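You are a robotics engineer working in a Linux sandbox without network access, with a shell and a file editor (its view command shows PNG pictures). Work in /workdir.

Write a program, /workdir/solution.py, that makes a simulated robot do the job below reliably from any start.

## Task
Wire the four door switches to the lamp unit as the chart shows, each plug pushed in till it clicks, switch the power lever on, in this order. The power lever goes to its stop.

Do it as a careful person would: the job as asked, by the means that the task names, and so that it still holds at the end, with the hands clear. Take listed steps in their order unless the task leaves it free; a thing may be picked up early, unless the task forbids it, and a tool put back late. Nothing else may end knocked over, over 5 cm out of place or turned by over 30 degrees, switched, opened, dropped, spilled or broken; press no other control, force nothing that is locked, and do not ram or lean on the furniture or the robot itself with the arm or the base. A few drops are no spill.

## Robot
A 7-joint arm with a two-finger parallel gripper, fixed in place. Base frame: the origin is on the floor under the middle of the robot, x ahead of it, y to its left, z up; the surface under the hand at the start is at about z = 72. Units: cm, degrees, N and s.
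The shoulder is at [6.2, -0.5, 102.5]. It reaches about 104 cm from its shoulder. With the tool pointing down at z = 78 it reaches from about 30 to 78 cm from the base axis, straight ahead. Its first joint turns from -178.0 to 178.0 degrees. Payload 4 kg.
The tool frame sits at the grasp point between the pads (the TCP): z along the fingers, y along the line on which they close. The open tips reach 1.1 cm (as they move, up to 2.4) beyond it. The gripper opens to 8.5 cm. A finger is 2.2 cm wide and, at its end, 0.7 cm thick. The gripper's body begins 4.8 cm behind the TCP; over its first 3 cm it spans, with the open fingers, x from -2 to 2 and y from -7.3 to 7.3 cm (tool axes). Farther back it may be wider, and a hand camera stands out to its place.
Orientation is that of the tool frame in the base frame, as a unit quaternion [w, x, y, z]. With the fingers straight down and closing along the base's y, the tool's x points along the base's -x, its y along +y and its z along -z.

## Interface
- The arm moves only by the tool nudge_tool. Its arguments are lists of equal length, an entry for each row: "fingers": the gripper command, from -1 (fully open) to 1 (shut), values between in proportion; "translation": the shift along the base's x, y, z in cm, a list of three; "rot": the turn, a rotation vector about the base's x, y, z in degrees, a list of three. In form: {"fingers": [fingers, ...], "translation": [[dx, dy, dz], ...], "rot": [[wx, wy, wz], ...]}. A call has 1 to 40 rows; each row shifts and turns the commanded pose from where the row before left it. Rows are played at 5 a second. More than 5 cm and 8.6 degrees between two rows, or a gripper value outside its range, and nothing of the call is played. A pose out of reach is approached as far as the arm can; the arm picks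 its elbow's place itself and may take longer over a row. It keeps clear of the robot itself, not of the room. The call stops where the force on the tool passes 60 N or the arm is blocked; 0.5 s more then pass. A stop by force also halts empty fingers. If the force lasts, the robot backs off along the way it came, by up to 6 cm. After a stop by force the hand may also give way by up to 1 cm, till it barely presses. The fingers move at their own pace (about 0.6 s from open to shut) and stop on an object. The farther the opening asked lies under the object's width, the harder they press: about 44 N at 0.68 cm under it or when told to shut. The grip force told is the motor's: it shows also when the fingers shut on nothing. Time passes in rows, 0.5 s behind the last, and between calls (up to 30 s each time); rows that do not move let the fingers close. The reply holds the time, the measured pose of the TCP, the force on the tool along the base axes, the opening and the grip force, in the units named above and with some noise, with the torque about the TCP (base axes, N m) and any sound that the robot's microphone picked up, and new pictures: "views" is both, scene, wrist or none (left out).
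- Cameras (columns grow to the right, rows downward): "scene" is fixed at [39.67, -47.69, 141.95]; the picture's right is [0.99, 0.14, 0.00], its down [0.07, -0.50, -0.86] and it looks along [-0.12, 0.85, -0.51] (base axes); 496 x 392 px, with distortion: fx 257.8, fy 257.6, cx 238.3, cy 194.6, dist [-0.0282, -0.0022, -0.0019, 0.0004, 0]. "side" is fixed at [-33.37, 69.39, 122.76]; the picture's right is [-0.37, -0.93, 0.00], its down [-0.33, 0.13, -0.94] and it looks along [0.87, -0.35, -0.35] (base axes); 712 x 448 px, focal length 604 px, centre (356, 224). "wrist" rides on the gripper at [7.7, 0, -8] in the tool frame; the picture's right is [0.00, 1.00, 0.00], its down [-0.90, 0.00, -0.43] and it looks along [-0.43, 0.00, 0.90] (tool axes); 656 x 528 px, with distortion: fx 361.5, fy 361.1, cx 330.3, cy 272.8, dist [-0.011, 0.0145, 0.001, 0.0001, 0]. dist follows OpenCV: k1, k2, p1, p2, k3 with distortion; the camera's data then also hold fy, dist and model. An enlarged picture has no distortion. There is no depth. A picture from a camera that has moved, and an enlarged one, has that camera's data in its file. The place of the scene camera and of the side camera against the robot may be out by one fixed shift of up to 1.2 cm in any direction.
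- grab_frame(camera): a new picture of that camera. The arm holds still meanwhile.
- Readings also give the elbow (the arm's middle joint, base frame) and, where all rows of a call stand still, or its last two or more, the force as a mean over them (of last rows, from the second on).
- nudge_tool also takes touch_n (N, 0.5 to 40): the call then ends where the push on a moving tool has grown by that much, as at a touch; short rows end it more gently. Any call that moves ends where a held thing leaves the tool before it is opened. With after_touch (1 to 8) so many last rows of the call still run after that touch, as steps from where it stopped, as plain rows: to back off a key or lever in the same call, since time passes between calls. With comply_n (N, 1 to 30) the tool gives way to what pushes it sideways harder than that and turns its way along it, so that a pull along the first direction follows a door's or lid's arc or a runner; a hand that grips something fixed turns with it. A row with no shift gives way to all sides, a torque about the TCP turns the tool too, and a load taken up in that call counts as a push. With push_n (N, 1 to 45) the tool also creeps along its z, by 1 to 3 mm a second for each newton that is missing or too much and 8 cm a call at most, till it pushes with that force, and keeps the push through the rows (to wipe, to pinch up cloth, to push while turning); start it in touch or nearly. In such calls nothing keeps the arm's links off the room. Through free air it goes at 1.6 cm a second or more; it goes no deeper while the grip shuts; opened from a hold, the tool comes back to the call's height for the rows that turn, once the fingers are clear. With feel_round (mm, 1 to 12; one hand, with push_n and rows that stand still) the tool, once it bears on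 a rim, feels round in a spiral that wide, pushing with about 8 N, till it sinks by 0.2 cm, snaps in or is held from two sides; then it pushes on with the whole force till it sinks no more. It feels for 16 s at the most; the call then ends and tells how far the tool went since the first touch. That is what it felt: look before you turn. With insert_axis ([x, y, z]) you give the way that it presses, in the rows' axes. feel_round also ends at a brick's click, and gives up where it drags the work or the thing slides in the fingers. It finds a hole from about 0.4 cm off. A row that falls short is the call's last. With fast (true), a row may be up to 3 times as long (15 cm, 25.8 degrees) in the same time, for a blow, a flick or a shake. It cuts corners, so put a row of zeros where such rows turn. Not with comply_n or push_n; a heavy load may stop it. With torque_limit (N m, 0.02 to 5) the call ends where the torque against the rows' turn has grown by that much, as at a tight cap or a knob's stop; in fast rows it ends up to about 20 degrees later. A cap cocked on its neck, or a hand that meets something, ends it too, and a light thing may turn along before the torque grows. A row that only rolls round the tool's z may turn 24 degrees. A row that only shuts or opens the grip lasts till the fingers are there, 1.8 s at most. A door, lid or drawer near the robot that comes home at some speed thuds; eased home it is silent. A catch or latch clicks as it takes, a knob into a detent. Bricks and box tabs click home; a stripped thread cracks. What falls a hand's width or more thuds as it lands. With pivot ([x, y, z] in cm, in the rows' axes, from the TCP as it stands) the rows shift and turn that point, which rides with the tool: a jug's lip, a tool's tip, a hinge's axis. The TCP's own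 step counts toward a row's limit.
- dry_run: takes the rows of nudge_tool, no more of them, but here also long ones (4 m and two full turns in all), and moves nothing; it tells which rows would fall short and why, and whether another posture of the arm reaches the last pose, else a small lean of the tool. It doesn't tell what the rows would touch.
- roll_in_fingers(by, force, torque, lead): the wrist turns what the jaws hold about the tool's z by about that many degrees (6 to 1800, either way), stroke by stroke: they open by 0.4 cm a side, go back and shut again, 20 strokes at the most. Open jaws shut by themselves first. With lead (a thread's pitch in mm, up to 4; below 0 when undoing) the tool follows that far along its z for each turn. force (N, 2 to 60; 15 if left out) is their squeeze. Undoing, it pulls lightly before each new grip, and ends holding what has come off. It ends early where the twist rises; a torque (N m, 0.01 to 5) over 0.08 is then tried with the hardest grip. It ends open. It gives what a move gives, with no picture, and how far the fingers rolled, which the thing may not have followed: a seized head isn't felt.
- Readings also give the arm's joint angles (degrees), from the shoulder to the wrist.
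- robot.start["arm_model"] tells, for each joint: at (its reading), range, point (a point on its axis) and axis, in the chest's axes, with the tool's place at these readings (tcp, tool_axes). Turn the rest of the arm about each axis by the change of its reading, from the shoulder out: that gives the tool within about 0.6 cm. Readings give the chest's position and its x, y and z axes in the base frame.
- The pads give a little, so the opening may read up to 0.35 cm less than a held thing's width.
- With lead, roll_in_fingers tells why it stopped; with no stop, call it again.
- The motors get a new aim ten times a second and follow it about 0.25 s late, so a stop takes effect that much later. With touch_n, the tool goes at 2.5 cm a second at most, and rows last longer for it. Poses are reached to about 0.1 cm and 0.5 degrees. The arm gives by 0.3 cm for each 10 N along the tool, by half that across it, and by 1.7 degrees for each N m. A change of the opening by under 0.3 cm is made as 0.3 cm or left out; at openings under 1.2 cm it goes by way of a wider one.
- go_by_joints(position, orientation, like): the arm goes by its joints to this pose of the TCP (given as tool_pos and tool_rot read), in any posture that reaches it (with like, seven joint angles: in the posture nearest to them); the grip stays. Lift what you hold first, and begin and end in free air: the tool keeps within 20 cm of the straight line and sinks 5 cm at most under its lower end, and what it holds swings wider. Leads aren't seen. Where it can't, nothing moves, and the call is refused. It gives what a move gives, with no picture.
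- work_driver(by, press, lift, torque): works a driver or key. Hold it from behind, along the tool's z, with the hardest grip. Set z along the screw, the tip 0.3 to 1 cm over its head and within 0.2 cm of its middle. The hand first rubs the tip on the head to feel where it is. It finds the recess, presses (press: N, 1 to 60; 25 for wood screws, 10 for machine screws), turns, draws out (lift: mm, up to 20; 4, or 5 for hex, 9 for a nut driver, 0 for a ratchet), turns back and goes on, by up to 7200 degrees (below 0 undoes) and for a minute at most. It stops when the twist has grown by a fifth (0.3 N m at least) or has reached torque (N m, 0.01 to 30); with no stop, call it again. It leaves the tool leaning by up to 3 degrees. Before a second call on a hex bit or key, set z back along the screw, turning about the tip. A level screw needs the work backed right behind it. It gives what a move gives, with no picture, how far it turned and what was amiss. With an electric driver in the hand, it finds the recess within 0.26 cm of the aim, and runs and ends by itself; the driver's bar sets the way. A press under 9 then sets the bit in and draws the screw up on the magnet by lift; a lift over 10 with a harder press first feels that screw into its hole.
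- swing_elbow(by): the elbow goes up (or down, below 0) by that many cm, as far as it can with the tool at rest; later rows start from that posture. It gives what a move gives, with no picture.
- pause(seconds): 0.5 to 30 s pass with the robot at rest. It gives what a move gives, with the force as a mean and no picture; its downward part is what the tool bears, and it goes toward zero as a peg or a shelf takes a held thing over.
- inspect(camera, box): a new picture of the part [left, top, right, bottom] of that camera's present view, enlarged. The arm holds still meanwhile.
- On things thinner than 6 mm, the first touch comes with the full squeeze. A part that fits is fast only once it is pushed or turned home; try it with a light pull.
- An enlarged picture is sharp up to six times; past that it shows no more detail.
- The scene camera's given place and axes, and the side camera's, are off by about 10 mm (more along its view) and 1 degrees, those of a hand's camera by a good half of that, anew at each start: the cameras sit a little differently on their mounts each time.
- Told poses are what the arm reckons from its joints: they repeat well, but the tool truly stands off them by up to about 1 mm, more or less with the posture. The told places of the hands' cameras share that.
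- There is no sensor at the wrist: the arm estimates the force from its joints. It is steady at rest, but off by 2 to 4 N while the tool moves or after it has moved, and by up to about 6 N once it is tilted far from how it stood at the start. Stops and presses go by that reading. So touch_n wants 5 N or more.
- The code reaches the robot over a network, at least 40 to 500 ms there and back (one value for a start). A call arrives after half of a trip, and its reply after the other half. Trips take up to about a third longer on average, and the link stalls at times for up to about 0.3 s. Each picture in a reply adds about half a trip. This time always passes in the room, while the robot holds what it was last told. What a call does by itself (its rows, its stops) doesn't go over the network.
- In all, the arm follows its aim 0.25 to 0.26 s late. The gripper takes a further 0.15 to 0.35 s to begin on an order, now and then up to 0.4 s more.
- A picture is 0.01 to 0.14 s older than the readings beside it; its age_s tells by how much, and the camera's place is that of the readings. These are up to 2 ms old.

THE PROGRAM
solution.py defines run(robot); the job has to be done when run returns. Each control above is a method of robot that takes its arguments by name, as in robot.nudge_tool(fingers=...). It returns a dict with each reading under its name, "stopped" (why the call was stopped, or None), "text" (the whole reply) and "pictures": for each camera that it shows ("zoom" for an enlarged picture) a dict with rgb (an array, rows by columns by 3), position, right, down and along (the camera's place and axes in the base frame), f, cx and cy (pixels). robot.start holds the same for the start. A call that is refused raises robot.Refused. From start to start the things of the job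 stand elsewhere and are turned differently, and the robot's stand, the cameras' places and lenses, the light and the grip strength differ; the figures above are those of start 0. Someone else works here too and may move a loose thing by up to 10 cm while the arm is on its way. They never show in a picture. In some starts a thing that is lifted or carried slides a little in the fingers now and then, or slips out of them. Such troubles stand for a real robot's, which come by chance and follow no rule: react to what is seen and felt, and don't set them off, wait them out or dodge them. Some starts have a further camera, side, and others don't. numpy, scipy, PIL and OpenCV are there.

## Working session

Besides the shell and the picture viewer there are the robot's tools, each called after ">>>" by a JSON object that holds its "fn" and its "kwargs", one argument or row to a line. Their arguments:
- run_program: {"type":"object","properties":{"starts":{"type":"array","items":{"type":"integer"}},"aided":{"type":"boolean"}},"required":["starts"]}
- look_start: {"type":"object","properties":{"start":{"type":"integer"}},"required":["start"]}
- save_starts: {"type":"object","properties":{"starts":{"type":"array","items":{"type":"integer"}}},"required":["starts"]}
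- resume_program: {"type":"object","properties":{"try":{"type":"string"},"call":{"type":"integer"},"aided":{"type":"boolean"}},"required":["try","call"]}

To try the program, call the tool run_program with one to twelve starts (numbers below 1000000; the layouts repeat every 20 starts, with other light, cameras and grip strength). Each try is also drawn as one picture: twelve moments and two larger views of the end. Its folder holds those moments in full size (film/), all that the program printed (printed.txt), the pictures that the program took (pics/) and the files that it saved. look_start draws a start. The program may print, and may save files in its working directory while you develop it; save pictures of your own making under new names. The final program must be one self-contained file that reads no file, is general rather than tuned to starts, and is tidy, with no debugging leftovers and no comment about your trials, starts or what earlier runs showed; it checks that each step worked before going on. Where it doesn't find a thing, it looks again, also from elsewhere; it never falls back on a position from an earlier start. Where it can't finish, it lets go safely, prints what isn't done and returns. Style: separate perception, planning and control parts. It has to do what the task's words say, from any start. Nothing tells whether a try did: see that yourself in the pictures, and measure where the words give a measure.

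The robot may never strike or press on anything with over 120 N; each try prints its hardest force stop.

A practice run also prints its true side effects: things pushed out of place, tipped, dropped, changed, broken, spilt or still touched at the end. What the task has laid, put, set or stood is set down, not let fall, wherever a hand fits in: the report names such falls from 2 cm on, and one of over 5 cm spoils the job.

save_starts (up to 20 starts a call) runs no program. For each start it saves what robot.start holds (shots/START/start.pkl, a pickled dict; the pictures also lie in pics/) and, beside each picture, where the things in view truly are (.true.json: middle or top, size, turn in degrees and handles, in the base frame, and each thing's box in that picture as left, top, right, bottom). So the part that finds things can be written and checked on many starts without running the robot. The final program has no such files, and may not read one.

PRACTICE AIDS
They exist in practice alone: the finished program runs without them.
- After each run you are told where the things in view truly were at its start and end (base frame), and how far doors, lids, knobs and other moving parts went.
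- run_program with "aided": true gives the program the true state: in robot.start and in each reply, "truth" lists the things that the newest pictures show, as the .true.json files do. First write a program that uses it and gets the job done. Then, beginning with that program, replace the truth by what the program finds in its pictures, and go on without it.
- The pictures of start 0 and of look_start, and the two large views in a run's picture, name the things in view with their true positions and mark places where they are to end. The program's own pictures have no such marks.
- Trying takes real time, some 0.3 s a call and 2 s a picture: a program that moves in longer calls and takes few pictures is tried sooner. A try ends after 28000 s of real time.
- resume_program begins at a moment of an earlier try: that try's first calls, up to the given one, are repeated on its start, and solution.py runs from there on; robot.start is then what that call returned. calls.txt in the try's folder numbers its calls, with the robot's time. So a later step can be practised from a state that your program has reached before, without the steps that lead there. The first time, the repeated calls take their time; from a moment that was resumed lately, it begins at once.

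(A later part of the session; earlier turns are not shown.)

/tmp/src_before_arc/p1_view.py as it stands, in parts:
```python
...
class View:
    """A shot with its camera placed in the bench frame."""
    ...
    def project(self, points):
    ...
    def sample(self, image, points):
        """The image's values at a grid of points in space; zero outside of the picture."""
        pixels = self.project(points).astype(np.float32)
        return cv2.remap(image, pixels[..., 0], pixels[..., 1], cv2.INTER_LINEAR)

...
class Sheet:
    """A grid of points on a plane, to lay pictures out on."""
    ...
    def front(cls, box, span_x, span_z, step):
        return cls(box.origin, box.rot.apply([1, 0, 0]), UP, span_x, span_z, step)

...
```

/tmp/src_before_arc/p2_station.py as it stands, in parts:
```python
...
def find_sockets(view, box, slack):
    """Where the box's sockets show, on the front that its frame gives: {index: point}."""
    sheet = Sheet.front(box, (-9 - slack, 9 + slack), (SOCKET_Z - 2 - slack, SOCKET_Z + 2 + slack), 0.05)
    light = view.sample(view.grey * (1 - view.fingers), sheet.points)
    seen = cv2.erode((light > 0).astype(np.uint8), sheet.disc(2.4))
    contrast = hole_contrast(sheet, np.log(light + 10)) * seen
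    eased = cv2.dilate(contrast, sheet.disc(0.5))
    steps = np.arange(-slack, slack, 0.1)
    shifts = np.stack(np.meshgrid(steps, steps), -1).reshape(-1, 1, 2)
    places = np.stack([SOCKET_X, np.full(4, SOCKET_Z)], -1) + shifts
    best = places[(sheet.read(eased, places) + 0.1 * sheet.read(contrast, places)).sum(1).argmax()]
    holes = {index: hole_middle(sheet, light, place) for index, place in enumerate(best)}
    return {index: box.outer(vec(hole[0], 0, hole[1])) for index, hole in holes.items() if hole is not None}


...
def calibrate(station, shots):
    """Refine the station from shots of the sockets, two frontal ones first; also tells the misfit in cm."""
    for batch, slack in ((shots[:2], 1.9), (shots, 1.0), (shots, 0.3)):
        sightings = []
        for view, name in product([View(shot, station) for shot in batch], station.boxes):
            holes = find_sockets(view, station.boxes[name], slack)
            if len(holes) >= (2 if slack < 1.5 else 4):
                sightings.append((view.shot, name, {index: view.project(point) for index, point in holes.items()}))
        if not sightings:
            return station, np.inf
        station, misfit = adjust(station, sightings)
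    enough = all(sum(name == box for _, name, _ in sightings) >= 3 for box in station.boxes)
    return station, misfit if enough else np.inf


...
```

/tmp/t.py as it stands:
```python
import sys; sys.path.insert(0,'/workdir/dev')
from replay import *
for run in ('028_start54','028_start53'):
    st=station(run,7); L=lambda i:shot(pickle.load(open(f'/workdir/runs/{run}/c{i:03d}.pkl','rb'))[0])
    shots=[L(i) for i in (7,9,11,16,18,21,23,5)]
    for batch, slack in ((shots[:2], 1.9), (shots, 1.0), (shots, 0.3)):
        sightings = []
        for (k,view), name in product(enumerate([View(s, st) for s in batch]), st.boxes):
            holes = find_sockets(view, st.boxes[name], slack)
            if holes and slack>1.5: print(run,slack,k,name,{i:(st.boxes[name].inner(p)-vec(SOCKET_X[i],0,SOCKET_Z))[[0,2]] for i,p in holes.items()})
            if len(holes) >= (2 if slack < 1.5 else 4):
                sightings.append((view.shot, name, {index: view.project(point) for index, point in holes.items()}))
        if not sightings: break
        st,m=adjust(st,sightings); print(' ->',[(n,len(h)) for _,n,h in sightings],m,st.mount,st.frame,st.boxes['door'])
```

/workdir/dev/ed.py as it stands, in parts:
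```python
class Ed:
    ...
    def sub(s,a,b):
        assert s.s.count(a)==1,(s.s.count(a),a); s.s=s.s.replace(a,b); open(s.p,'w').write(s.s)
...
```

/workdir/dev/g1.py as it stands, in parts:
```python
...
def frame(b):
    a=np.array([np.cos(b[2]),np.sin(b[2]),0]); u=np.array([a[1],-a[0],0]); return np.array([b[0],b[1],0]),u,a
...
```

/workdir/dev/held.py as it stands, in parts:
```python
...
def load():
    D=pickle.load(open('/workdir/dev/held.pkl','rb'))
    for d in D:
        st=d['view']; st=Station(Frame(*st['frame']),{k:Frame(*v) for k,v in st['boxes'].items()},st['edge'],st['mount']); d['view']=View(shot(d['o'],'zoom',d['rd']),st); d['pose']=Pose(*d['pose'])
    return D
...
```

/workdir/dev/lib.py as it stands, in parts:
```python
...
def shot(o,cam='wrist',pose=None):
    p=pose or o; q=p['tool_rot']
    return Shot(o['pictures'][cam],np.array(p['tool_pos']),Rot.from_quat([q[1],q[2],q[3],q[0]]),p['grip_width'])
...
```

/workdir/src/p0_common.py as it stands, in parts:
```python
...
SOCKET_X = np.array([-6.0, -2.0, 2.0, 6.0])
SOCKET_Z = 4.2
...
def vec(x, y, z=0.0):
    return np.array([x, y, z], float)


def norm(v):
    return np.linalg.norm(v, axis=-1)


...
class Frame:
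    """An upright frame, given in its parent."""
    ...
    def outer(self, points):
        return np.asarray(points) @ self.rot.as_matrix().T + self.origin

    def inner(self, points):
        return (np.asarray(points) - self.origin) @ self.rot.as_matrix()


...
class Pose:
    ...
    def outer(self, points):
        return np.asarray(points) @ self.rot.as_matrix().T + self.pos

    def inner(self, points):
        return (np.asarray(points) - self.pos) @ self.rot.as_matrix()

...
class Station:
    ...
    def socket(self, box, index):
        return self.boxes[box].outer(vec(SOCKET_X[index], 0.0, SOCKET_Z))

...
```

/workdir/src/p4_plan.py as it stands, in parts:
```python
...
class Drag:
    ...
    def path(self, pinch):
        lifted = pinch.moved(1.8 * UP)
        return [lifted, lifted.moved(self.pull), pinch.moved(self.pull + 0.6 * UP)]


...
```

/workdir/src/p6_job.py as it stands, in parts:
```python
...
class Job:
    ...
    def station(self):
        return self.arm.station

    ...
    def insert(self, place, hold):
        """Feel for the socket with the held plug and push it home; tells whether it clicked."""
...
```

```bash
cd /workdir && cat dev/replay.py dev/kin.py dev/debug.py dev/build.sh dev/pics.py dev/summ.py; python3 /tmp/t.py; head -40 runs/028_start54/log.txt | cut -c1-200
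```

```text
from lib import *
from kin import station
import re
def state(run,n,k=1):
    """scene as it was after picture n with the last k overview pictures as current views; filled from the log"""
    st=station(run,n); sc=Scene.empty(st); ns=[]; filled={}; place=None
    for l in open(f'/workdir/runs/{run}/log.txt'):
        m=re.match(r"  (\d+) t.* p(\S+) r.* w(\S+) g.*wrist",l)
        m0=re.match(r"\s+(\d+) ",l)
        if m0 and int(m0[1])>n: break
        if m and float(m[3])>8 and (abs(float(m[2])+10)<1.5 or ns): ns.append(int(m[1]))
        m=re.match(r"> plug_in\s+(\w+).*\[(door|lamp), (\d)\]",l)
        if m: place=(m[2],int(m[3])); c=m[1]
        if l.startswith('= plug_in True'): filled[place]=c
    V=lambda i:View(shot(pickle.load(open(f'/workdir/runs/{run}/c{i:03d}.pkl','rb'))[0]),st)
    for i in ns[:4]:
        v=V(i); f=clutter_seen(v,sc.sheet); sc.seen=f if sc.seen is None else np.fmin(sc.seen,f)
    sc.clutter=np.nan_to_num(sc.seen).astype(np.float32); sc=sc.renewed()
    for i in ns[-k:]: sc.add(V(i))
    return st,sc,filled
def crop(im,sc,x0,x1,y0,y1,scale):
    a=((np.array([x0,y0])-sc.sheet.low)/sc.sheet.step*scale).astype(int); b=((np.array([x1,y1])-sc.sheet.low)/sc.sheet.step*scale).astype(int); H=im.shape[0]
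    return im[max(H-b[1],0):H-max(a[1],0),max(a[0],0):b[0]]
if __name__=='__main__':
    ims=[]
    for spec in sys.argv[1:]:
        run,n,c=spec.split(':'); st,sc,filled=state(run,int(n),2); room=Room(st,sc,filled,c,[])
        own=[p for p in filled if filled[p]==c]; plugs=sc.plugs[c][:2-len(own)]; plug=next((p for p in plugs if plan_grasp(room,p) is None),plugs[0])
        partner=next((p for p in plugs if p is not plug),None); anchor=st.socket(*own[0])-3.7*ahead(0) if own else None
        cord=trace_cord(sc.cord(c),sc.sheet,plug.along(-BOOT_END),plug.yaw+180); d=plan_drag(room,room,plug,cord,partner,[])
        print(spec,plug.pos,plug.yaw,len(cord),d)
        ex=[(cord,(0,0,0))]+([(np.array([d.point,d.point+d.pull]),(255,0,255))] if d else [])
        x=np.clip(plug.pos[0],-28,5); ims.append(crop(topview(sc,ex,2),sc,x-20,x+20,-21,21,2)[:540,:530])
    ims=[cv2.resize(i,(530,540)) for i in ims]
    while len(ims)%3 and len(ims)>3: ims.append(ims[0]*0)
    cv2.imwrite('/tmp/a.png',np.vstack([np.hstack(ims[k:k+3]) for k in range(0,len(ims),3)]))
from lib import *
import re
class Kin:
    def __init__(s,m): s.at=np.array(m['at']); s.p=np.array(m['point']); s.a=np.array(m['axis']); s.a/=norm(s.a)[:,None]; s.tcp=np.array(m['tcp']); s.R=np.array(m['tool_axes']).T
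    def fk(s,q):
        R=np.eye(3); t=np.zeros(3); P=[];A=[]
        for i in range(7):
            P.append(R@s.p[i]+t); A.append(R@s.a[i]); Ri=Rot.from_rotvec(s.a[i]*np.radians(q[i]-s.at[i])).as_matrix()
            t=t+R@(s.p[i]-Ri@s.p[i]); R=R@Ri
        x=R@s.tcp+t; P=np.array(P);A=np.array(A)
        return x+[0,0,102.5],R@s.R,np.vstack([np.cross(A,x-P).T,A.T]),P+[0,0,102.5]
    def solve(s,q,x,R,W=np.ones(7),it=8):
        q=np.array(q,float)
        for _ in range(it):
            y,Q,J,_=s.fk(q); e=np.r_[x-y,Rot.from_matrix(R@Q.T).as_rotvec()]
            q+=np.degrees(W*(J.T@np.linalg.solve((J*W)@J.T+1e-6*np.eye(6),e)))
        return q
K=Kin(pickle.load(open('/workdir/shots/1/start.pkl','rb'))['arm_model'])
def logq(run):
    out=[]
    for l in open(f'/workdir/runs/{run}/log.txt'):
        m=re.match(r"  (\d+) t([\d.]+) (\D+)(\d+) \[(.*?)\] y(\S+) p(\S+) r(\S+) .* q([-\d ]+)",l)
        if m: out.append((int(m[1]),m[3],int(m[4]),Pose(np.array(m[5].split(),float),float(m[6]),float(m[7]),float(m[8])),np.array(m[9].split(),float)))
    return out
def station(run,n):
    st=pickle.load(open(f'/workdir/runs/{run}/c{n:03d}.pkl','rb'))[3]; return Station(Frame(*st['frame']),{k:Frame(*v) for k,v in st['boxes'].items()},st['edge'],st['mount'])
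def follow(st,q,a,b,W=np.ones(7),n=12):
    for u in np.linspace(0,1,n+1):
        p=Pose(a.pos+u*(b.pos-a.pos),a.yaw+u*(b.yaw-a.yaw),a.pitch+u*(b.pitch-a.pitch),a.roll+u*(b.roll-a.roll))
        q=K.solve(q,st.frame.outer(p.pos),(st.frame.rot*p.rot).as_matrix(),W,3)
    return q
if __name__=='__main__':
    st=station('014_start21',31); L=logq('014_start21')
    for (a,b) in zip(L,L[1:]):
        if b[0] in (6,11,13,22,24,26,30,32,34,35,46,47,49,51,52,58): print(b[0],b[2],b[4].astype(int),np.round(follow(st,a[4],a[3],b[3])-b[4]).astype(int))
    for pose in (Pose(vec(-5,-15,2.7),0,10),Pose(vec(-5,-10,5.5),0,10),Pose(vec(-6,-1.8,6.2),0,10),Pose(vec(5,-15,2.7),-110,10),Pose(vec(12,18,2.7),0,10)):
        q=follow(st,L[21][4],L[21][3],pose,n=30); print(pose.pos,pose.yaw)
        x,R=st.frame.outer(pose.pos),(st.frame.rot*pose.rot).as_matrix()
        while q[2]<-8:
            n=np.linalg.svd(K.fk(q)[2])[2][-1]; q=K.solve(q+4*n*np.sign(n[2]),x,R)
        for k in range(41):
            if k%8==0: print('   ',q.astype(int),'elbow z',round(K.fk(q)[3][3][2]),st.frame.inner(K.fk(q)[3][3]).astype(int))
            n=np.linalg.svd(K.fk(q)[2])[2][-1]; q=K.solve(q-4*n*np.sign(n[2]),x,R)


# ---------------- development logging ----------------
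import pickle as _pk, time as _time, traceback as _tb
np.set_printoptions(suppress=True,precision=2,linewidth=200)
_KNOWN=('t:','tool_pos','tool_rot','ft_force','moment','grip_w','grasp_f','joint angles','elbow','joints allow','chest','mean force','stops so')
class _D: n=0; job=None; truth=None; log=None
def _L(*a): print(*a,file=_D.log,flush=True)
def _tp(c=None):
    st=_D.job.station; out=''
    for t in _D.truth or []:
        if t['name'].endswith('plug') and (c is None or t['name'].startswith(c)):
            yaw=wrap(t['yaw']-st.frame.yaw); p=st.frame.inner(t['centre'])-0.6*ahead(yaw); out+=f" {t['name'][0]}{p} {yaw:.0f}/{t['tilt']}h{t['foot_top_z'][1]-t['foot_top_z'][0]:.1f}"
    return out
def _ST(st): return st and dict(frame=(st.frame.origin,st.frame.yaw),boxes={k:(b.origin,b.yaw) for k,b in st.boxes.items()},edge=st.edge,mount=st.mount)
class _Rec:
    def __init__(s,r): s.r=r; s.start=r.start; s.Refused=r.Refused
    def __getattr__(s,name):
        f=getattr(s.r,name)
        def call(**kw):
            try: o=f(**kw)
            except s.Refused as e: _L('  REFUSED',name,e); raise
            if name=='dry_run':
                if 'would fall short' in o: _L('! DRY',o['text'][18:70].replace(' ','_'))
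                return o
            _D.n+=1
            if o.get('truth'): _D.truth=o['truth']
            arm=_D.job.arm
            if o.get('pictures'): _pk.dump((o,arm.reading['text'],{k:v for k,v in arm.reading.items() if k!='pictures'},_ST(arm.station)),open(f'c{_D.n:03d}.pkl','wb'))
            extra=[l[:60].replace('the force on the tool changed by as much as','TOUCH') for l in o['text'].split('\n') if not l.startswith(_KNOWN)] if name!='inspect' else ''
            opt={k:v for k,v in kw.items() if k in('touch_n','push_n','feel_round','views')}
            if 'tool_pos' in o and arm.station:
                old=arm.reading; arm.reading=o; p=arm.pose; F=arm.force; arm.reading=old
                _L(f"  {_D.n} t{o['t']} {name[:5]}{len(kw.get('fingers',[]))} {p.pos} y{p.yaw:.0f} p{p.pitch:.1f} r{p.roll:.0f} F{np.round(F).astype(int)} w{o['grip_width']} g{o['grasp_force']:.0f} q{' '.join(str(round(q)) for q in o['joint angles'])}",opt or '',extra or '')
            else: _L('  ',_D.n,name,extra)
            return o
        return call
def _short(x):
    if isinstance(x,Plug): return f'Plug({x.pos} y{x.yaw:.0f} p{x.pitch:.1f} r{x.roll:.0f} m{x.match:.2f})'
    if isinstance(x,Pose): return f'Pose({x.pos} y{x.yaw:.0f} p{x.pitch:.0f} r{x.roll:.0f})'
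    if isinstance(x,Grasp): return f'Grasp({_short(x.pose)} o{x.opening})'
    if isinstance(x,Hold): return f'Hold({x.offset} p{x.pitch:.1f} r{x.roll:.0f})'
    if isinstance(x,Room): return x.colour
    if isinstance(x,Drag): return f'Drag({x.point} y{x.yaw:.0f} by {x.pull})'
    if isinstance(x,(list,tuple)): return '['+', '.join(map(_short,x[:4]))+']'
    if isinstance(x,np.ndarray): return str(x) if x.size<5 else f'arr{x.shape}'
    if isinstance(x,(float,np.floating)): return f'{x:.2f}'
    if isinstance(x,(str,int,bool,type(None),np.bool_)): return str(x)
    return ''
def _trace(owner,name,before=False):
    f=owner[name] if isinstance(owner,dict) else getattr(owner,name)
    def g(*a,**k):
        if before: _L('>',name,*[_short(x) for x in a])
        r=f(*a,**k); c=next((getattr(x,'colour',x) for x in a if isinstance(x,Room) or isinstance(x,str) and x in COLOURS),None)
        _L('=',name,_short(r),('| true'+_tp(c)) if c and _D.truth else ''); return r
    if isinstance(owner,dict): owner[name]=g
    else: setattr(owner,name,g)
for _n in ('search','checked_hold','insert','lower_onto','pick','press_from_behind','check_sockets'): _trace(Job,_n)
for _n in ('move_aside','plug_in','drag','put_down','lay_aside','turn_over','carry'): _trace(Job,_n,True)
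for _n in ('plan_grasp','plan_drag','refine_plug','between_fingers','locate_cord','calibrate','seated_depth','lever_lean','held_plug','tipped'): _trace(globals(),_n)
_trace(Arm,'push')
_prep=Arm.prepare
def _p(s,path):
    r=_prep(s,path)
    if not r: _L('! NOPOSTURE')
    return r
Arm.prepare=_p
_init=Job.__init__
def _i(s,r): _D.job=s; _init(s,r)
Job.__init__=_i
_run=run
def run(robot):
    _D.log=open('log.txt','w'); t=_time.time()
    try: _run(_Rec(robot))
    except Exception: _L(_tb.format_exc()); raise
    finally: print('real',round(_time.time()-t),'cpu',round(_time.process_time()))

def _resume(robot,run,n,filled=None):
    d=_pk.load(open(f'/workdir/runs/{run}/c{n:03d}.pkl','rb')); st=d[3]
    robot.start=dict(robot.start); robot.start.setdefault('pictures',{}).setdefault('wrist',d[0]['pictures'].get('wrist'))
    job=Job(robot); job.arm.station=Station(Frame(*st['frame']),{k:Frame(*v) for k,v in st['boxes'].items()},st['edge'],st['mount'])
    job.arm.opening=0 if robot.start['grasp_force']>5 else min(8.5,robot.start['grip_width']); job.arm.look()
    job.wiring={'green':{'door':0,'lamp':1},'red':{'door':1,'lamp':3},'white':{'door':2,'lamp':0},'yellow':{'door':3,'lamp':2}}
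    job.scene=Scene.empty(job.station); job.filled=dict(filled or {}); return job
#!/bin/bash
cd /workdir; cat src/p*.py > solution.py; [ "$1" = final ] || cat dev/debug.py >> solution.py; [ -f "dev/$1.py" ] && cat dev/$1.py >> solution.py; python3 -c "import ast;ast.parse(open('solution.py').read())"; wc -l solution.py
import pickle,cv2,numpy as np,sys
run=sys.argv[1]; ns=[int(a) for a in sys.argv[2:]]; ims=[]
for n in ns:
    o=pickle.load(open(f'/workdir/runs/{run}/c{n:03d}.pkl','rb'))[0]; p=o['pictures']; im=cv2.resize((p.get('wrist') or p.get('zoom'))['rgb'][...,::-1].copy(),(492,396),interpolation=cv2.INTER_AREA)
    cv2.putText(im,str(n),(5,20),0,.7,(0,0,255),2); ims.append(im)
k=3 if len(ims)>4 else 2
while len(ims)%k: ims.append(ims[0]*0)
cv2.imwrite('/tmp/a.png',np.vstack([np.hstack(ims[i:i+k]) for i in range(0,len(ims),k)]))
import sys,re
# compact summary: the traced calls only, one short line each; stops and sounds appended
last=[None,0]
def show(l):
    key=re.sub(r'@\d+|^\d+ t\d+|\(\[.*?\)','',l)
    if key==last[0] and 'OK' not in l: last[1]+=1; return
    if last[1]: print('   x',last[1]+1)
    last[:]=key,0; print(l.replace(' search',''))
for run in sys.argv[1:]:
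    print('#####',run); line=''; n=t=''; probes=0
    for l in open(f'/workdir/runs/{run}/log.txt'):
        l=l.rstrip()
        m=re.match(r"  (\d+) t([\d.]+)",l)
        if m:
            n,t=m[1],m[2]; probes+="'touch_n': 11" in l
            for k,s in (('pop','POP'),('out of reach','REACH'),('thud','THUD'),('passed 60','F60'),('blocked','BLOCK'),('left the','LEFT')):
                if k in l: line+=f' {s}@{n}'
            if 'go_by' in l: line+=f' J@{n}'
            continue
        if l.startswith('Traceback') or l.startswith('  File') or 'Error' in l: print(l); continue
        if not l or l[0] not in '>=!': continue
        l=re.sub(r'\| true.*','',l); l=re.sub(r'\s+',' ',l); l=re.sub(r'(\d\.\d)\d',r'\1',l).replace('[ ','[').replace(' ]',']')
        w=l.split()
        if l[0]=='!' : line+=' '+l
        elif w[1] in('search',): show(line); line=f'{n} t{float(t):.0f} '+' '.join(w[1:]).replace('Plug','').replace(' p0.0 r0','').replace(' 0.6]',']')
        elif l[0]=='>' and w[1] in('plug_in',): line+=' '+w[2]+' IN'+''.join(re.findall(r'\[(door|lamp), (\d)\]',l)[0])
        elif l[0]=='>' and w[1] in('drag',): line+=' '+' '.join(w[2:])
        elif l[0]=='>' and w[1] in('lay_aside','turn_over','put_down','move_aside'): line+=f' {w[1]}@{n}'
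        elif l[0]=='=' and w[2:] and w[2] in('None','False') and w[1] not in('move_aside','lay_aside','turn_over','put_down','drag','between_fingers','check_sockets'): line+=f' {w[1]}:NO@{n}'
        elif l[0]=='=' and w[1]=='plug_in': line+=' OK'
        elif l[0]=='=' and w[1] in('check_sockets','press_from_behind','nose_is_held') or w[1:3]==['between_fingers','True']: line+=f' {w[1]}@{n}'
        elif w[1]=='plan_grasp' and not ' r0)' in l: line+=' roll'+re.search(r' r(\S+)\)',l)[1]
        elif w[1]=='held_plug' and max(abs(float(re.search(' '+k+r'(\S+)',l[12:])[1])) for k in 'pr')>3: line+=' held'+re.search(r' (p\S+ r\S+)',l[12:])[1].replace(' ','')
        if w[1]=='insert' and probes>1: line+=f' probes{probes}'
        if w[1]!='push': probes=0
    show(line)
028_start54 1.9 0 lamp {0: array([-0.61,  0.23]), 1: array([-0.98,  0.27])}
028_start54 1.9 0 door {0: array([-0.09, -0.84]), 1: array([-0.02, -0.33])}
028_start54 1.9 1 lamp {0: array([1.04, 0.84]), 1: array([0.7 , 0.88]), 2: array([0.32, 0.92])}
028_start54 1.9 1 door {2: array([1.67, 0.96]), 3: array([1.76, 1.45])}
028_start53 1.9 0 lamp {0: array([-1.27,  0.65]), 1: array([-1.5 ,  0.65])}
028_start53 1.9 0 door {1: array([-0.78,  1.07]), 2: array([-1.18,  1.07])}
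028_start53 1.9 1 lamp {0: array([0.24, 0.59]), 1: array([-0.07,  0.58]), 2: array([-0.36,  0.57]), 3: array([-0.62,  0.56])}
028_start53 1.9 1 door {3: array([0.58, 1.03])}
 -> [('lamp', 4)] 0.005813552001354309 [-0.    0.12 -0.17 -0.    0.01  0.  ] Frame(origin=array([65.01, -0.84, 71.39]), yaw=np.float64(-90.0488955880994)) Frame(origin=array([-20.77,  -1.48,   0.  ]), yaw=np.float64(0.29553498001350376))
 -> [('lamp', 2), ('door', 2), ('lamp', 4), ('lamp', 4), ('lamp', 4), ('door', 2), ('lamp', 4), ('lamp', 4), ('door', 2)] 0.02425508340429886 [ 0.69  0.25 -0.61 -0.01  0.01  0.  ] Frame(origin=array([64.96, -0.02, 71.89]), yaw=np.float64(-90.04099387223607)) Frame(origin=array([-20.67,  -1.33,   0.  ]), yaw=np.float64(-0.8395606160513042))
 -> [('lamp', 2), ('lamp', 4), ('lamp', 4), ('lamp', 4), ('lamp', 4), ('lamp', 4)] 0.011270500868805251 [ 0.67  0.18 -0.55 -0.01  0.01  0.  ] Frame(origin=array([64.96, -0.05, 71.81]), yaw=np.float64(-90.03676838885552)) Frame(origin=array([-20.7 ,  -1.32,   0.  ]), yaw=np.float64(-0.8437860994318621))
  1 t1.4 nudge1 [ 17.5  -13.29  42.71] y-44 p-0.0 r0 F[0 0 0] w8.52 g0 q119 -18 77 89 18 95 139  
  2 t8.9 nudge7 [ 5.89  5.19 36.42] y-5 p3.1 r3 F[-2  0  0] w8.52 g0 q176 -42 92 76 42 94 144  ['stopped in row 7: the arm was blocked; the commanded pose is']
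  3 t17.8 go_by0 [ 4.14  8.04 35.94] y0 p-0.1 r-0 F[-1 -2  0] w8.52 g0 q15 39 -64 64 35 96 155  
  4 t19.2 nudge3 [ 0.01  7.95 36.02] y0 p0.2 r0 F[-1 -2  0] w8.52 g0 q19 39 -64 64 34 95 151  
  5 t20.1 nudge1 [ 0.03  7.96 36.02] y0 p0.2 r0 F[-1 -1  0] w8.52 g0 q19 39 -64 64 34 95 151 {'views': 'wrist'} 
  6 t22.9 nudge8 [-21.49  -4.24  16.41] y-0 p9.7 r0 F[-1  1  0] w8.52 g0 q36 50 -54 82 50 63 125  
  7 t23.8 nudge1 [-21.46  -4.23  16.4 ] y-0 p9.7 r0 F[-1  0  0] w8.52 g0 q36 50 -54 82 50 63 125 {'views': 'wrist'} 
  8 t26.2 nudge7 [ 0.06 -4.37 16.33] y-0 p10.1 r-0 F[-2  1  1] w8.52 g0 q8 48 -57 90 50 58 146  
  9 t27.1 nudge1 [ 0.01 -4.36 16.35] y-0 p10.1 r-0 F[-2  0  1] w8.52 g0 q8 48 -57 90 50 58 145 {'views': 'wrist'} 
  10 t29.7 nudge8 [-5.36 -6.29 14.15] y-40 p30.0 r0 F[-3  0 -1] w8.52 g0 q50 35 -14 108 62 38 72  
  11 t30.6 nudge1 [-5.33 -6.29 14.13] y-40 p30.0 r0 F[-3  0  0] w8.52 g0 q50 35 -14 108 62 38 72 {'views': 'wrist'} 
! DRY row_2,_3,_4,_5_(row_2:_joint_7_at_its_end_(1_is_at_t
  12 t31.9 nudge1 [-5.35 -6.33 14.99] y-40 p30.0 r0 F[-2  1 -2] w8.52 g0 q49 34 -15 107 61 39 74  
  13 t34.2 nudge7 [-3.06 -8.89 36.03] y0 p0.6 r0 F[-2  0  0] w8.52 g0 q12 40 -69 65 38 96 153  
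  14 t48.1 go_by0 [-3.03 -8.88 35.95] y0 p0.1 r0 F[-2 -1 -1] w8.52 g0 q74 34 60 67 151 -94 22  
  15 t50.3 nudge7 [ 1.38 -1.74 16.94] y40 p-0.0 r0 F[-1 -2  0] w8.52 g0 q60 49 44 72 147 -72 67  
  16 t51.2 nudge1 [ 1.38 -1.74 16.96] y40 p-0.0 r0 F[-1 -1  0] w8.52 g0 q60 48 44 72 147 -72 67 {'views': 'wrist'} 
  17 t53.6 nudge6 [-16.08  -6.2   14.18] y40 p29.9 r-0 F[-2  0  0] w8.52 g0 q61 33 19 111 111 -29 96  
  18 t54.4 nudge1 [-16.08  -6.17  14.17] y40 p29.9 r-0 F[-2  0  0] w8.52 g0 q61 33 19 111 111 -29 96 {'views': 'wrist'} 
  19 t55.6 nudge1 [-16.04  -6.19  15.04] y40 p29.9 r-0 F[-2  1 -1] w8.52 g0 q62 32 20 111 113 -30 94  
  20 t59.0 nudge13 [-22.87  -1.53  16.87] y-40 p-0.1 r-0 F[-2 -1  0] w8.52 g0 q88 60 67 63 127 -86 -30  
  21 t59.9 nudge1 [-22.91  -1.54  16.9 ] y-40 p-0.1 r-0 F[-2 -1  0] w8.52 g0 q88 60 67 63 127 -86 -30 {'views': 'wrist'} 
  22 t62.3 nudge7 [-10.73  -8.94  22.93] y-0 p10.1 r0 F[-2  0 -1] w8.52 g0 q94 38 68 95 138 -64 27  
  23 t63.1 nudge1 [-10.76  -8.91  22.91] y-0 p9.9 r0 F[-2  0 -1] w8.52 g0 q94 38 68 95 138 -64 27 {'views': 'wrist'} 
= calibrate [, inf] 
  24 t65.5 nudge5 [-21.46  -4.29  16.31] y-0 p9.9 r0 F[-1  0  0] w8.52 g0 q96 51 63 85 131 -63 16  
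  25 t66.4 nudge1 [-21.44  -4.29  16.33] y-0 p9.9 r0 F[-1  0 -1] w8.52 g0 q96 51 63 85 131 -63 16 {'views': 'wrist'} 
  26 t68.7 nudge7 [-0.02 -4.27 16.39] y0 p10.3 r-0 F[-2  0 -1] w8.52 g0 q74 46 61 92 130 -60 43  
  27 t69.6 nudge1 [-0.05 -4.28 16.37] y0 p10.1 r-0 F[-2  0 -1] w8.52 g0 q74 46 61 92 130 -60 43 {'views': 'wrist'} 
  28 t71.0 nudge1 [-0.05 -4.28 16.38] y0 p10.1 r-0 F[-2  0 -1] w8.52 g0 q74 46 61 92 130 -60 43  
  29 t73.0 nudge6 [-2.94 -8.91 36.03] y-0 p0.3 r0 F[-2  0  1] w8.52 g0 q77 36 68 67 146 -96 26  
  REFUSED go_by_joints it found no way there; nothing moved
  30 t75.1 go_by0 [-2.96 -8.88 36.  ] y-0 p0.1 r-0 F[0 0 0] w8.52 g0 q68 30 45 67 159 -91 16  
  31 t77.6 nudge8 [-5.34 -6.36 14.14] y-40 p30.0 r-0 F[-2  2 -1] w8.52 g0 q96 44 57 109 149 -25 -25  
  32 t78.5 nudge1 [-5.35 -6.36 14.17] y-40 p29.9 r-0 F[-2  2 -1] w8.52 g0 q96 44 57 109 149 -25 -25 {'views': 'wrist'} 
  33 t79.9 nudge1 [-5.33 -6.38 15.  ] y-40 p29.9 r-0 F[-3  2 -2] w8.52 g0 q97 44 58 109 150 -26 -25  
  34 t82.1 nudge7 [-3.02 -8.94 36.01] y0 p0.2 r0 F[-1 -1  0] w8.52 g0 q67 30 44 67 160 -90 16  
  35 t83.7 go_by0 [-3.04 -8.89 35.98] y0 p-0.2 r-0 F[-1 -1  0] w8.52 g0 q74 34 60 66 151 -94 22  
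  36 t85.9 nudge7 [ 1.47 -1.7  16.87] y40 p0.4 r0 F[-1 -1  0] w8.52 g0 q60 49 44 72 146 -72 67  
  37 t86.8 nudge1 [ 1.44 -1.71 16.9 ] y40 p0.4 r0 F[-1 -1  0] w8.52 g0 q60 48 44 72 146 -72 67 {'views': 'wrist'} 
```

```bash
cd /workdir && cat dev/lib.py && cat > /tmp/t2.py <<'E'
import sys; sys.path.insert(0,'/workdir/dev')
from replay import *
ims=[]
for run in ('028_start54','028_start53'):
    st=station(run,7); print(run,st.frame,st.boxes,st.edge)
    for i in (5,7,9):
        o=pickle.load(open(f'/workdir/runs/{run}/c{i:03d}.pkl','rb'))[0]
        v=View(shot(o),st); im=v.rgb[...,::-1].copy()
        for n in st.boxes:
            for k in range(4):
                p=v.project(st.socket(n,k)); cv2.circle(im,tuple(int(a) for a in p),3,(0,0,255),1)
        ims.append(cv2.resize(im,(492,396),interpolation=cv2.INTER_AREA))
cv2.imwrite('/tmp/a.png',np.vstack([np.hstack(ims[:3]),np.hstack(ims[3:])]))
E
python3 /tmp/t2.py
```

```text
import glob,pickle,sys,types,numpy as np
np.set_printoptions(suppress=True,precision=2,linewidth=200)
S=types.ModuleType('S'); sys.modules['S']=S
for f in sorted(glob.glob('/workdir/src/p*.py')): exec(compile(open(f).read(),f,'exec'),S.__dict__)
globals().update({k:v for k,v in S.__dict__.items() if not k.startswith('__')})
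def shot(o,cam='wrist',pose=None):
    p=pose or o; q=p['tool_rot']
    return Shot(o['pictures'][cam],np.array(p['tool_pos']),Rot.from_quat([q[1],q[2],q[3],q[0]]),p['grip_width'])
def O(run,n): return pickle.load(open(f'/workdir/runs/{run}/o{n:02d}.pkl','rb'))
OLD=(21,22,23,24,25,26,27,28,29,33,39)
def tplugs(T,st,c=None):
    out=[]
    for t in T:
        if t['name'].endswith('plug') and (c is None or t['name'].startswith(c)):
            yaw=wrap(t['yaw']-st.frame.yaw); p=st.frame.inner(t['centre'])-0.6*ahead(yaw); out.append((t['name'].split()[0],p,yaw,t))
    return out
def overlay(view,colour,plug,per=36):
    P=Patch(view,colour,plug.pos,per); z=P.zoom
    sh=np.float32([[z,0,-z*P.corner[0]],[0,z,-z*P.corner[1]]]); im=cv2.warpAffine(view.rgb[...,::-1],sh,(P.side,P.side)).copy()
    L=P.drawn(plug); e=(cv2.dilate(L,np.ones((2,2),np.uint8))!=cv2.erode(L,np.ones((2,2),np.uint8))); o=im.copy(); o[e]=(255,0,255)
    m=np.dstack([P.black,P.tinted,1-P.visible])*255
    return np.hstack([o,m.astype(np.uint8)])
def topview(sc,extra=None,scale=1):
    sh=sc.sheet; im=np.dstack([mosaic(sc.views,sh,lambda v:v.sample(v.rgb[...,c].astype(np.float32),sh.points+.3*UP)) for c in (2,1,0)]).astype(np.uint8).copy()
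    e=cv2.morphologyEx((sc.clutter>.5).astype(np.uint8),cv2.MORPH_GRADIENT,np.ones((2,2),np.uint8))>0; im[e]=(255,0,255)
    im=cv2.resize(im,None,fx=scale,fy=scale)
    px=lambda p:((np.asarray(p)[...,:2]-sh.low)/sh.step*scale).round().astype(np.int32)
    for c,ps in sc.plugs.items():
        for p in ps: cv2.arrowedLine(im,tuple(map(int,px(p.along(-1.3)))),tuple(map(int,px(p.along(4.)))),(0,0,0),1,tipLength=.3)
    for pts,col in extra or []: cv2.polylines(im,[px(pts)],False,col,1)
    return im[::-1].copy()
028_start54 Frame(origin=array([51.1 , 38.44, 72.  ]), yaw=np.float64(-46.63816370714192)) {'lamp': Frame(origin=array([0., 0., 0.]), yaw=np.float64(0.0)), 'door': Frame(origin=array([-21.44,   0.1 ,   0.  ]), yaw=np.float64(-4.6414418718465305))} -16.90165173195165
028_start53 Frame(origin=array([63.97, -1.2 , 72.  ]), yaw=np.float64(-89.65401082113051)) {'lamp': Frame(origin=array([0., 0., 0.]), yaw=np.float64(0.0)), 'door': Frame(origin=array([-21.14,  -0.29,   0.  ]), yaw=np.float64(-0.09934978695538277))} -18.055210745292438
```

View /tmp/a.png

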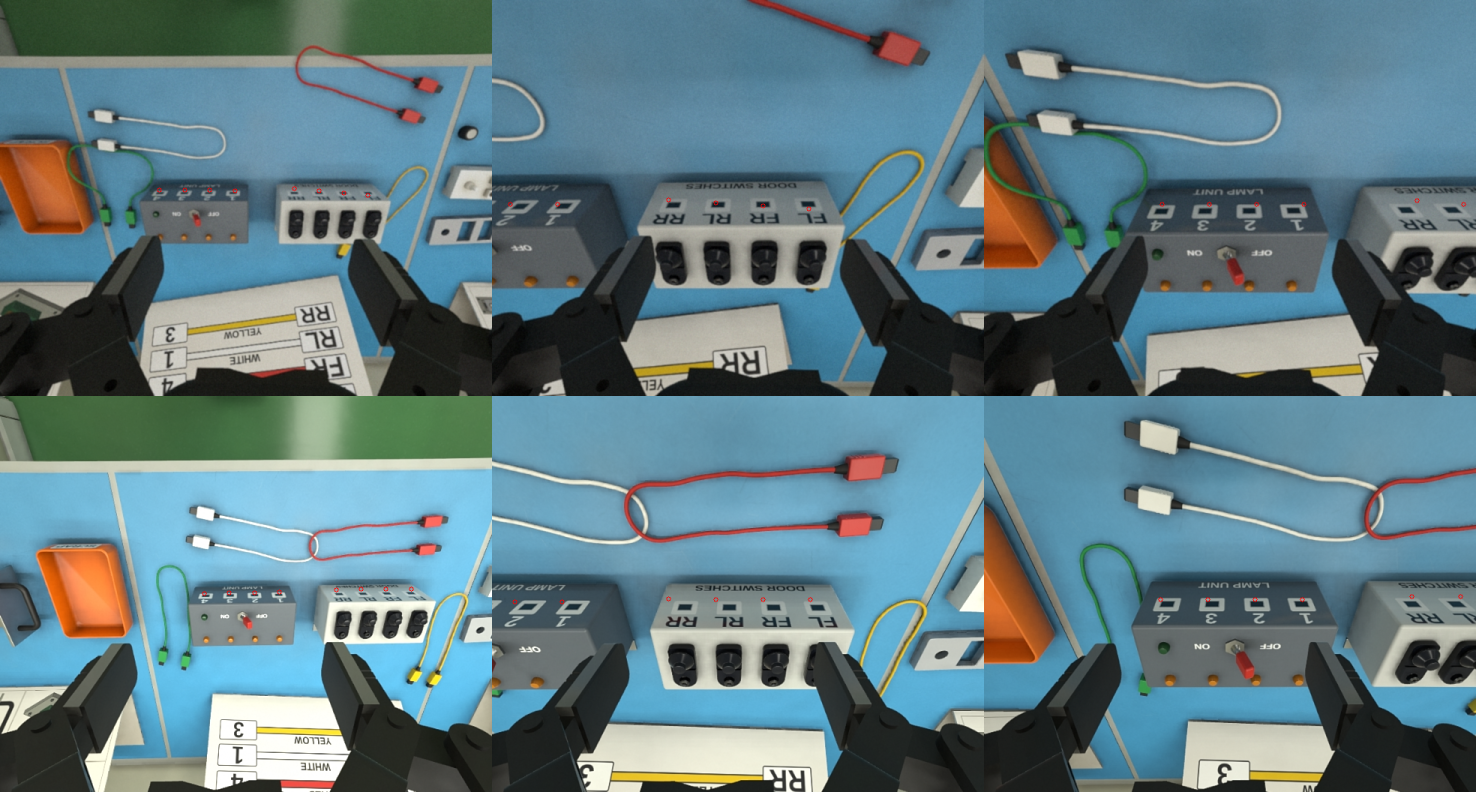

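```bash
cd /workdir && cat dev/ed.py && python3 - <<'E'
import sys; sys.path.insert(0,'dev')
from ed import Ed
e=Ed('src/p2_station.py')
e.sub('''    steps = np.arange(-slack, slack, 0.1)
    shifts = np.stack(np.meshgrid(steps, steps), -1).reshape(-1, 1, 2)
    places = np.stack([SOCKET_X, np.full(4, SOCKET_Z)], -1) + shifts
''','''    shifts, warps = np.arange(-slack, slack, 0.1), np.linspace(-0.09, 0.09, 9) * slack
    x, z, stretch, slope = (grid.reshape(-1, 1) for grid in np.meshgrid(shifts, shifts, warps, warps))
    places = np.stack([x + SOCKET_X * (1 + stretch), SOCKET_Z + z + SOCKET_X * slope], -1)
''')
e.sub("((shots[:2], 1.9), (shots, 1.0), (shots, 0.3))","((shots[:2], 2.4), (shots[:2], 1.0), (shots, 1.0), (shots, 0.3))")
e.sub("if len(holes) >= (2 if slack < 1.5 else 4):","if len(holes) >= (2 if slack < 1.5 else 3):")
E
cat > dev/calib.py <<'E'
from replay import *
import glob,os
from multiprocessing import Pool
def job(run):
    L=[];first=None
    for l in open(f'/workdir/runs/{run}/log.txt'):
        m=re.match(r"  (\d+) t.*wrist",l)
        if m: L.append(int(m[1]))
        if l.startswith('= calibrate'): break
    else: return run,'none'
    if len(L)<8: return run,'short'
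    L=L[-8:]; G=lambda i:shot(pickle.load(open(f'/workdir/runs/{run}/c{i:03d}.pkl','rb'))[0])
    st=station(run,L[1]); shots=[G(i) for i in L[1:]+L[:1]]
    s0,m=calibrate(st,shots); out=f"{m:.3f} door{s0.boxes['door'].origin} {s0.boxes['door'].yaw:.2f} z{s0.frame.origin[2]:.2f} {s0.mount[:3]} |"
    rng=np.random.default_rng(1)
    for k in range(int(sys.argv[1])):
        b={n:Frame(f.origin+vec(*rng.normal(0,.4,2)),f.yaw+rng.normal(0,2.5)) for n,f in st.boxes.items()}
        s1,m=calibrate(replace(st,boxes=b),shots)
        d=max(norm(s1.frame.outer(s1.socket(n,i))-s0.frame.outer(s0.socket(n,i))) for n in b for i in range(4))
        out+=f' {m:.2f}/{d:.2f}'
    return run,out
runs=sorted(os.path.basename(r) for r in glob.glob('/workdir/runs/0*') if int(os.path.basename(r)[:3])>=19 and os.path.exists(r+'/log.txt'))
with Pool(8) as p:
    for r,o in p.imap(job,runs):
        if o not in('none','short'): print(r,o)
E
nproc; cd dev && OMP_NUM_THREADS=1 timeout 550 python3 calib.py 3
```

```text
class Ed:
    def __init__(s,p): s.p='/workdir/'+p; s.s=open(s.p).read()
    def sub(s,a,b):
        assert s.s.count(a)==1,(s.s.count(a),a); s.s=s.s.replace(a,b); open(s.p,'w').write(s.s)
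    def between(s,a,b,new):
        i=s.s.index(a); j=s.s.index(b,i) if b else len(s.s); s.s=s.s[:i]+new+s.s[j:]; open(s.p,'w').write(s.s)
2
019_start42 0.075 door[-21.98   0.01   0.  ] 0.07 z72.15 [0.06 0.05 0.15] | 0.08/0.00 0.08/0.00 0.08/0.00
019_start44 0.171 door[-21.98  -0.32   0.  ] -0.04 z71.93 [ 0.06 -0.1   0.3 ] | 0.17/0.00 0.17/0.00 0.17/0.00
027_start41 0.011 door[-22.01   0.02   0.  ] -0.04 z72.04 [0.25 0.13 0.03] | 0.01/0.00 0.01/0.00 0.01/0.00
027_start43 0.016 door[-22.    -0.01   0.  ] 0.02 z72.03 [-0.36  0.07 -0.76] | 0.02/0.00 0.02/0.00 0.02/0.00
027_start45 0.021 door[-21.99  -0.01   0.  ] -0.00 z71.92 [ 0.11 -0.1   0.6 ] | 0.02/0.00 0.02/0.00 0.02/0.00
027_start46 0.012 door[-22.02   0.     0.  ] -0.01 z72.07 [0.46 0.92 0.7 ] | 0.01/0.00 0.01/0.00 0.01/0.00
028_start47 0.022 door[-22.01   0.01   0.  ] 0.01 z72.12 [-0.21  0.02  0.47] | 0.02/0.00 0.02/0.00 0.02/0.00
028_start48 0.014 door[-22.01   0.02   0.  ] -0.02 z72.02 [0.28 1.02 0.29] | 0.01/0.00 0.01/0.00 0.01/0.00
028_start49 0.019 door[-21.99   0.04   0.  ] -0.10 z72.14 [ 0.05  0.15 -0.81] | 0.02/0.00 0.02/0.00 0.02/0.00
028_start50 0.014 door[-21.99   0.01   0.  ] 0.01 z72.06 [ 0.18 -0.24  0.42] | 0.01/0.00 0.01/0.00 0.01/0.00
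028_start51 0.009 door[-22.01   0.     0.  ] -0.01 z72.00 [-0.02  0.3  -0.34] | 0.01/0.00 0.01/0.00 0.01/0.00
028_start52 0.014 door[-22.01   0.     0.  ] -0.01 z72.03 [ 0.35  0.26 -0.03] | 0.01/0.00 0.01/0.00 0.01/0.00
028_start53 0.015 door[-21.99  -0.01   0.  ] 0.00 z72.01 [ 0.71  0.33 -0.72] | 0.02/0.00 0.02/0.00 0.02/0.00
028_start54 0.027 door[-22.02   0.     0.  ] 0.08 z72.21 [-0.36  0.74 -0.76] | 0.03/0.00 0.03/0.00 0.03/0.00
```

```bash
cd /workdir && grep -h "^= calibrate" runs/019_start4*/log.txt runs/027*/log.txt runs/028*/log.txt | cut -c1-60; sed -n '1,30p' runs/019_start44/log.txt | grep wrist | cut -c1-100; cat > /tmp/t3.py <<'E'
import sys; sys.path.insert(0,'/workdir/dev')
from replay import *
run=sys.argv[1]
L=[]
for l in open(f'/workdir/runs/{run}/log.txt'):
    m=re.match(r"  (\d+) t.*wrist",l)
    if m: L.append(int(m[1]))
    if l.startswith('= calibrate'): break
L=L[-8:]; G=lambda i:shot(pickle.load(open(f'/workdir/runs/{run}/c{i:03d}.pkl','rb'))[0])
st=station(run,L[1]); shots=[G(i) for i in L[1:]+L[:1]]
s0,m=calibrate(st,shots); print(m)
ims=[]
for k,s in enumerate(shots):
    v=View(s,s0)
    for n in s0.boxes:
        h=find_sockets(v,s0.boxes[n],0.3)
        if h: print(k,n,{i:(s0.boxes[n].inner(p)-vec(SOCKET_X[i],0,SOCKET_Z))[[0,2]] for i,p in h.items()})
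E
python3 /tmp/t3.py 019_start44; python3 /tmp/t3.py 028_start54
```

```text
= calibrate [, 0.07] 
= calibrate [, 0.17] 
= calibrate [, 0.04] 
= calibrate [, 0.01] 
= calibrate [, 0.02] 
= calibrate [, 0.02] 
= calibrate [, 0.01] 
= calibrate [, 0.02] 
= calibrate [, 0.02] 
= calibrate [, 0.02] 
= calibrate [, 0.01] 
= calibrate [, 0.01] 
= calibrate [, 0.01] 
= calibrate [, inf] 
= calibrate [, inf] 
= calibrate [, inf] 
= calibrate [, inf] 
  5 t9.7 nudge1 [ 0.    7.95 35.97] y0 p0.3 r0 F[ 2 -2  0] w8.51 g0 q12 36 -73 75 34 93 146 {'views'
  7 t13.9 nudge1 [-21.94  -4.62  16.37] y-0 p9.9 r0 F[ 0 -1  1] w8.51 g0 q46 51 -56 82 54 66 113 {'v
  9 t17.3 nudge1 [-0.04 -4.32 16.4 ] y-0 p10.1 r-0 F[ 1 -1  0] w8.51 g0 q15 46 -61 97 53 58 131 {'vi
  11 t21.0 nudge1 [-5.31 -6.34 14.17] y-40 p29.9 r0 F[ 2 -1  0] w8.51 g0 q52 37 -31 108 67 51 58 {'v
  16 t40.2 nudge1 [ 1.34 -1.64 16.92] y40 p-0.2 r-0 F[ 2 -1  0] w8.51 g0 q75 46 50 82 144 -69 63 {'v
  18 t43.6 nudge1 [-16.53  -6.69  14.21] y40 p30.2 r-0 F[-1  0  0] w8.51 g0 q78 31 22 117 102 -23 94
  21 t49.6 nudge1 [-23.39  -1.88  17.03] y-40 p-0.1 r0 F[ 1 -1  0] w8.51 g0 q98 59 65 64 128 -84 -38
  23 t53.0 nudge1 [-10.91  -9.2   22.77] y-0 p10.0 r-0 F[-1  0  0] w8.51 g0 q109 36 68 99 142 -61 14
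  25 t60.7 nudge1 [-21.97  -4.67  16.41] y0 p10.0 r-0 F[ 1 -1  1] w8.51 g0 q107 51 62 84 134 -62 5 {
  27 t64.1 nudge1 [-0.06 -4.36 16.35] y-0 p10.0 r-0 F[1 0 0] w8.51 g0 q87 42 60 99 133 -55 33 {'view
  29 t68.8 nudge1 [-5.24 -6.3  14.14] y-40 p29.8 r-0 F[ 0 -1  0] w8.51 g0 q111 47 62 109 150 -30 -36
0.17110459001918202
0 lamp {0: array([ 0.59, -0.78])}
0 door {0: array([-0.06, -0.3 ]), 1: array([-0.01, -0.3 ]), 2: array([ 0.04, -0.31]), 3: array([ 0.08, -0.32])}
1 lamp {0: array([-0.09, -0.25]), 1: array([-0.05, -0.27]), 2: array([-0.  , -0.28]), 3: array([ 0.04, -0.29])}
1 door {3: array([0.13, 0.23])}
2 lamp {0: array([0.09, 0.03]), 1: array([0.07, 0.02]), 2: array([0.06, 0.  ]), 3: array([ 0.04, -0.01])}
3 lamp {0: array([0.01, 0.  ]), 1: array([0.01, 0.02]), 2: array([0.  , 0.03]), 3: array([-0.01,  0.05])}
4 door {0: array([0.01, 0.01]), 1: array([ 0.02, -0.01]), 2: array([ 0.02, -0.02]), 3: array([ 0.02, -0.04])}
5 door {0: array([-0.15,  0.3 ]), 1: array([-0.22,  0.32]), 2: array([-0.3 ,  0.34]), 3: array([-0.39,  0.37])}
6 lamp {0: array([-0.03,  0.02]), 1: array([-0.04,  0.02]), 2: array([-0.05,  0.01]), 3: array([-0.06,  0.01])}
6 door {0: array([0.17, 0.45]), 1: array([0.13, 0.45]), 2: array([0.08, 0.45]), 3: array([0.02, 0.46])}
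7 lamp {0: array([-0.07, -0.72]), 1: array([-0.  , -0.72]), 2: array([ 0.08, -0.73]), 3: array([ 0.12, -0.73])}
7 door {0: array([-0.01,  0.  ]), 1: array([-0.  , -0.01]), 2: array([0.01, 0.02]), 3: array([ 0.02, -0.01])}
0.02653111208946341
0 lamp {0: array([0.  , 0.02]), 1: array([0.  , 0.02])}
0 door {0: array([0.02, 0.07]), 1: array([0.01, 0.05]), 2: array([0.01, 0.04]), 3: array([0.02, 0.02])}
1 lamp {0: array([0.05, 0.04]), 1: array([0.05, 0.04]), 2: array([0.05, 0.04]), 3: array([0.06, 0.05])}
1 door {2: array([0.07, 0.03]), 3: array([0.06, 0.02])}
2 lamp {0: array([-0.03,  0.  ]), 1: array([-0.02, -0.  ]), 2: array([-0.01, -0.  ]), 3: array([ 0.01, -0.01])}
2 door {3: array([-0.03,  0.  ])}
3 lamp {0: array([-0.04, -0.07]), 1: array([-0.02, -0.06]), 2: array([-0.01, -0.05]), 3: array([-0.  , -0.03])}
4 door {0: array([-0.,  0.]), 1: array([-0.01, -0.  ]), 2: array([-0.01, -0.  ]), 3: array([0., 0.])}
5 door {0: array([-0.  , -0.02]), 1: array([ 0.  , -0.03]), 2: array([ 0.  , -0.06]), 3: array([ 0.02, -0.06])}
6 lamp {0: array([-0.03, -0.04]), 1: array([-0.03, -0.02]), 2: array([-0.02, -0.01]), 3: array([-0.04, -0.  ])}
6 door {0: array([-0.05, -0.05]), 1: array([-0.03, -0.05]), 2: array([-0.02, -0.06]), 3: array([-0.02, -0.07])}
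7 lamp {0: array([0.01, 0.01]), 1: array([0.01, 0.02]), 2: array([-0.01,  0.  ]), 3: array([0.01, 0.  ])}
7 door {0: array([-0.  ,  0.04]), 1: array([0.01, 0.03]), 2: array([0.01, 0.02]), 3: array([0.02, 0.  ])}
```

```bash
cd /workdir && cat >> /tmp/t3.py <<'E'
rows=[]
for k,s in enumerate(shots):
    v=View(s,s0); r=[]
    for n in ('door','lamp'):
        sh=Sheet.front(s0.boxes[n],(-9,9),(2,7.5),0.04); im=v.sample(v.rgb[...,::-1].copy(),sh.points).copy()
        for i,p in find_sockets(v,s0.boxes[n],0.3).items():
            q=s0.boxes[n].inner(p)[[0,2]]; cv2.circle(im,tuple(int(a) for a in (q-sh.low)/sh.step),2,(0,0,255),-1)
        for x in SOCKET_X: cv2.circle(im,tuple(int(a) for a in (np.array([x,SOCKET_Z])-sh.low)/sh.step),5,(0,255,0),1)
        r.append(im[::-1])
    rows.append(np.hstack(r))
cv2.imwrite('/tmp/a.png',np.vstack(rows))
print([s.picture.get('age_s') for s in shots],s0.mount)
E
python3 /tmp/t3.py 019_start44 | tail -1
```

```text
[0.055, 0.043, 0.027, 0.047, 0.049, 0.047, 0.036, 0.052] [ 0.06 -0.1   0.3  -0.   -0.01  0.01]
```

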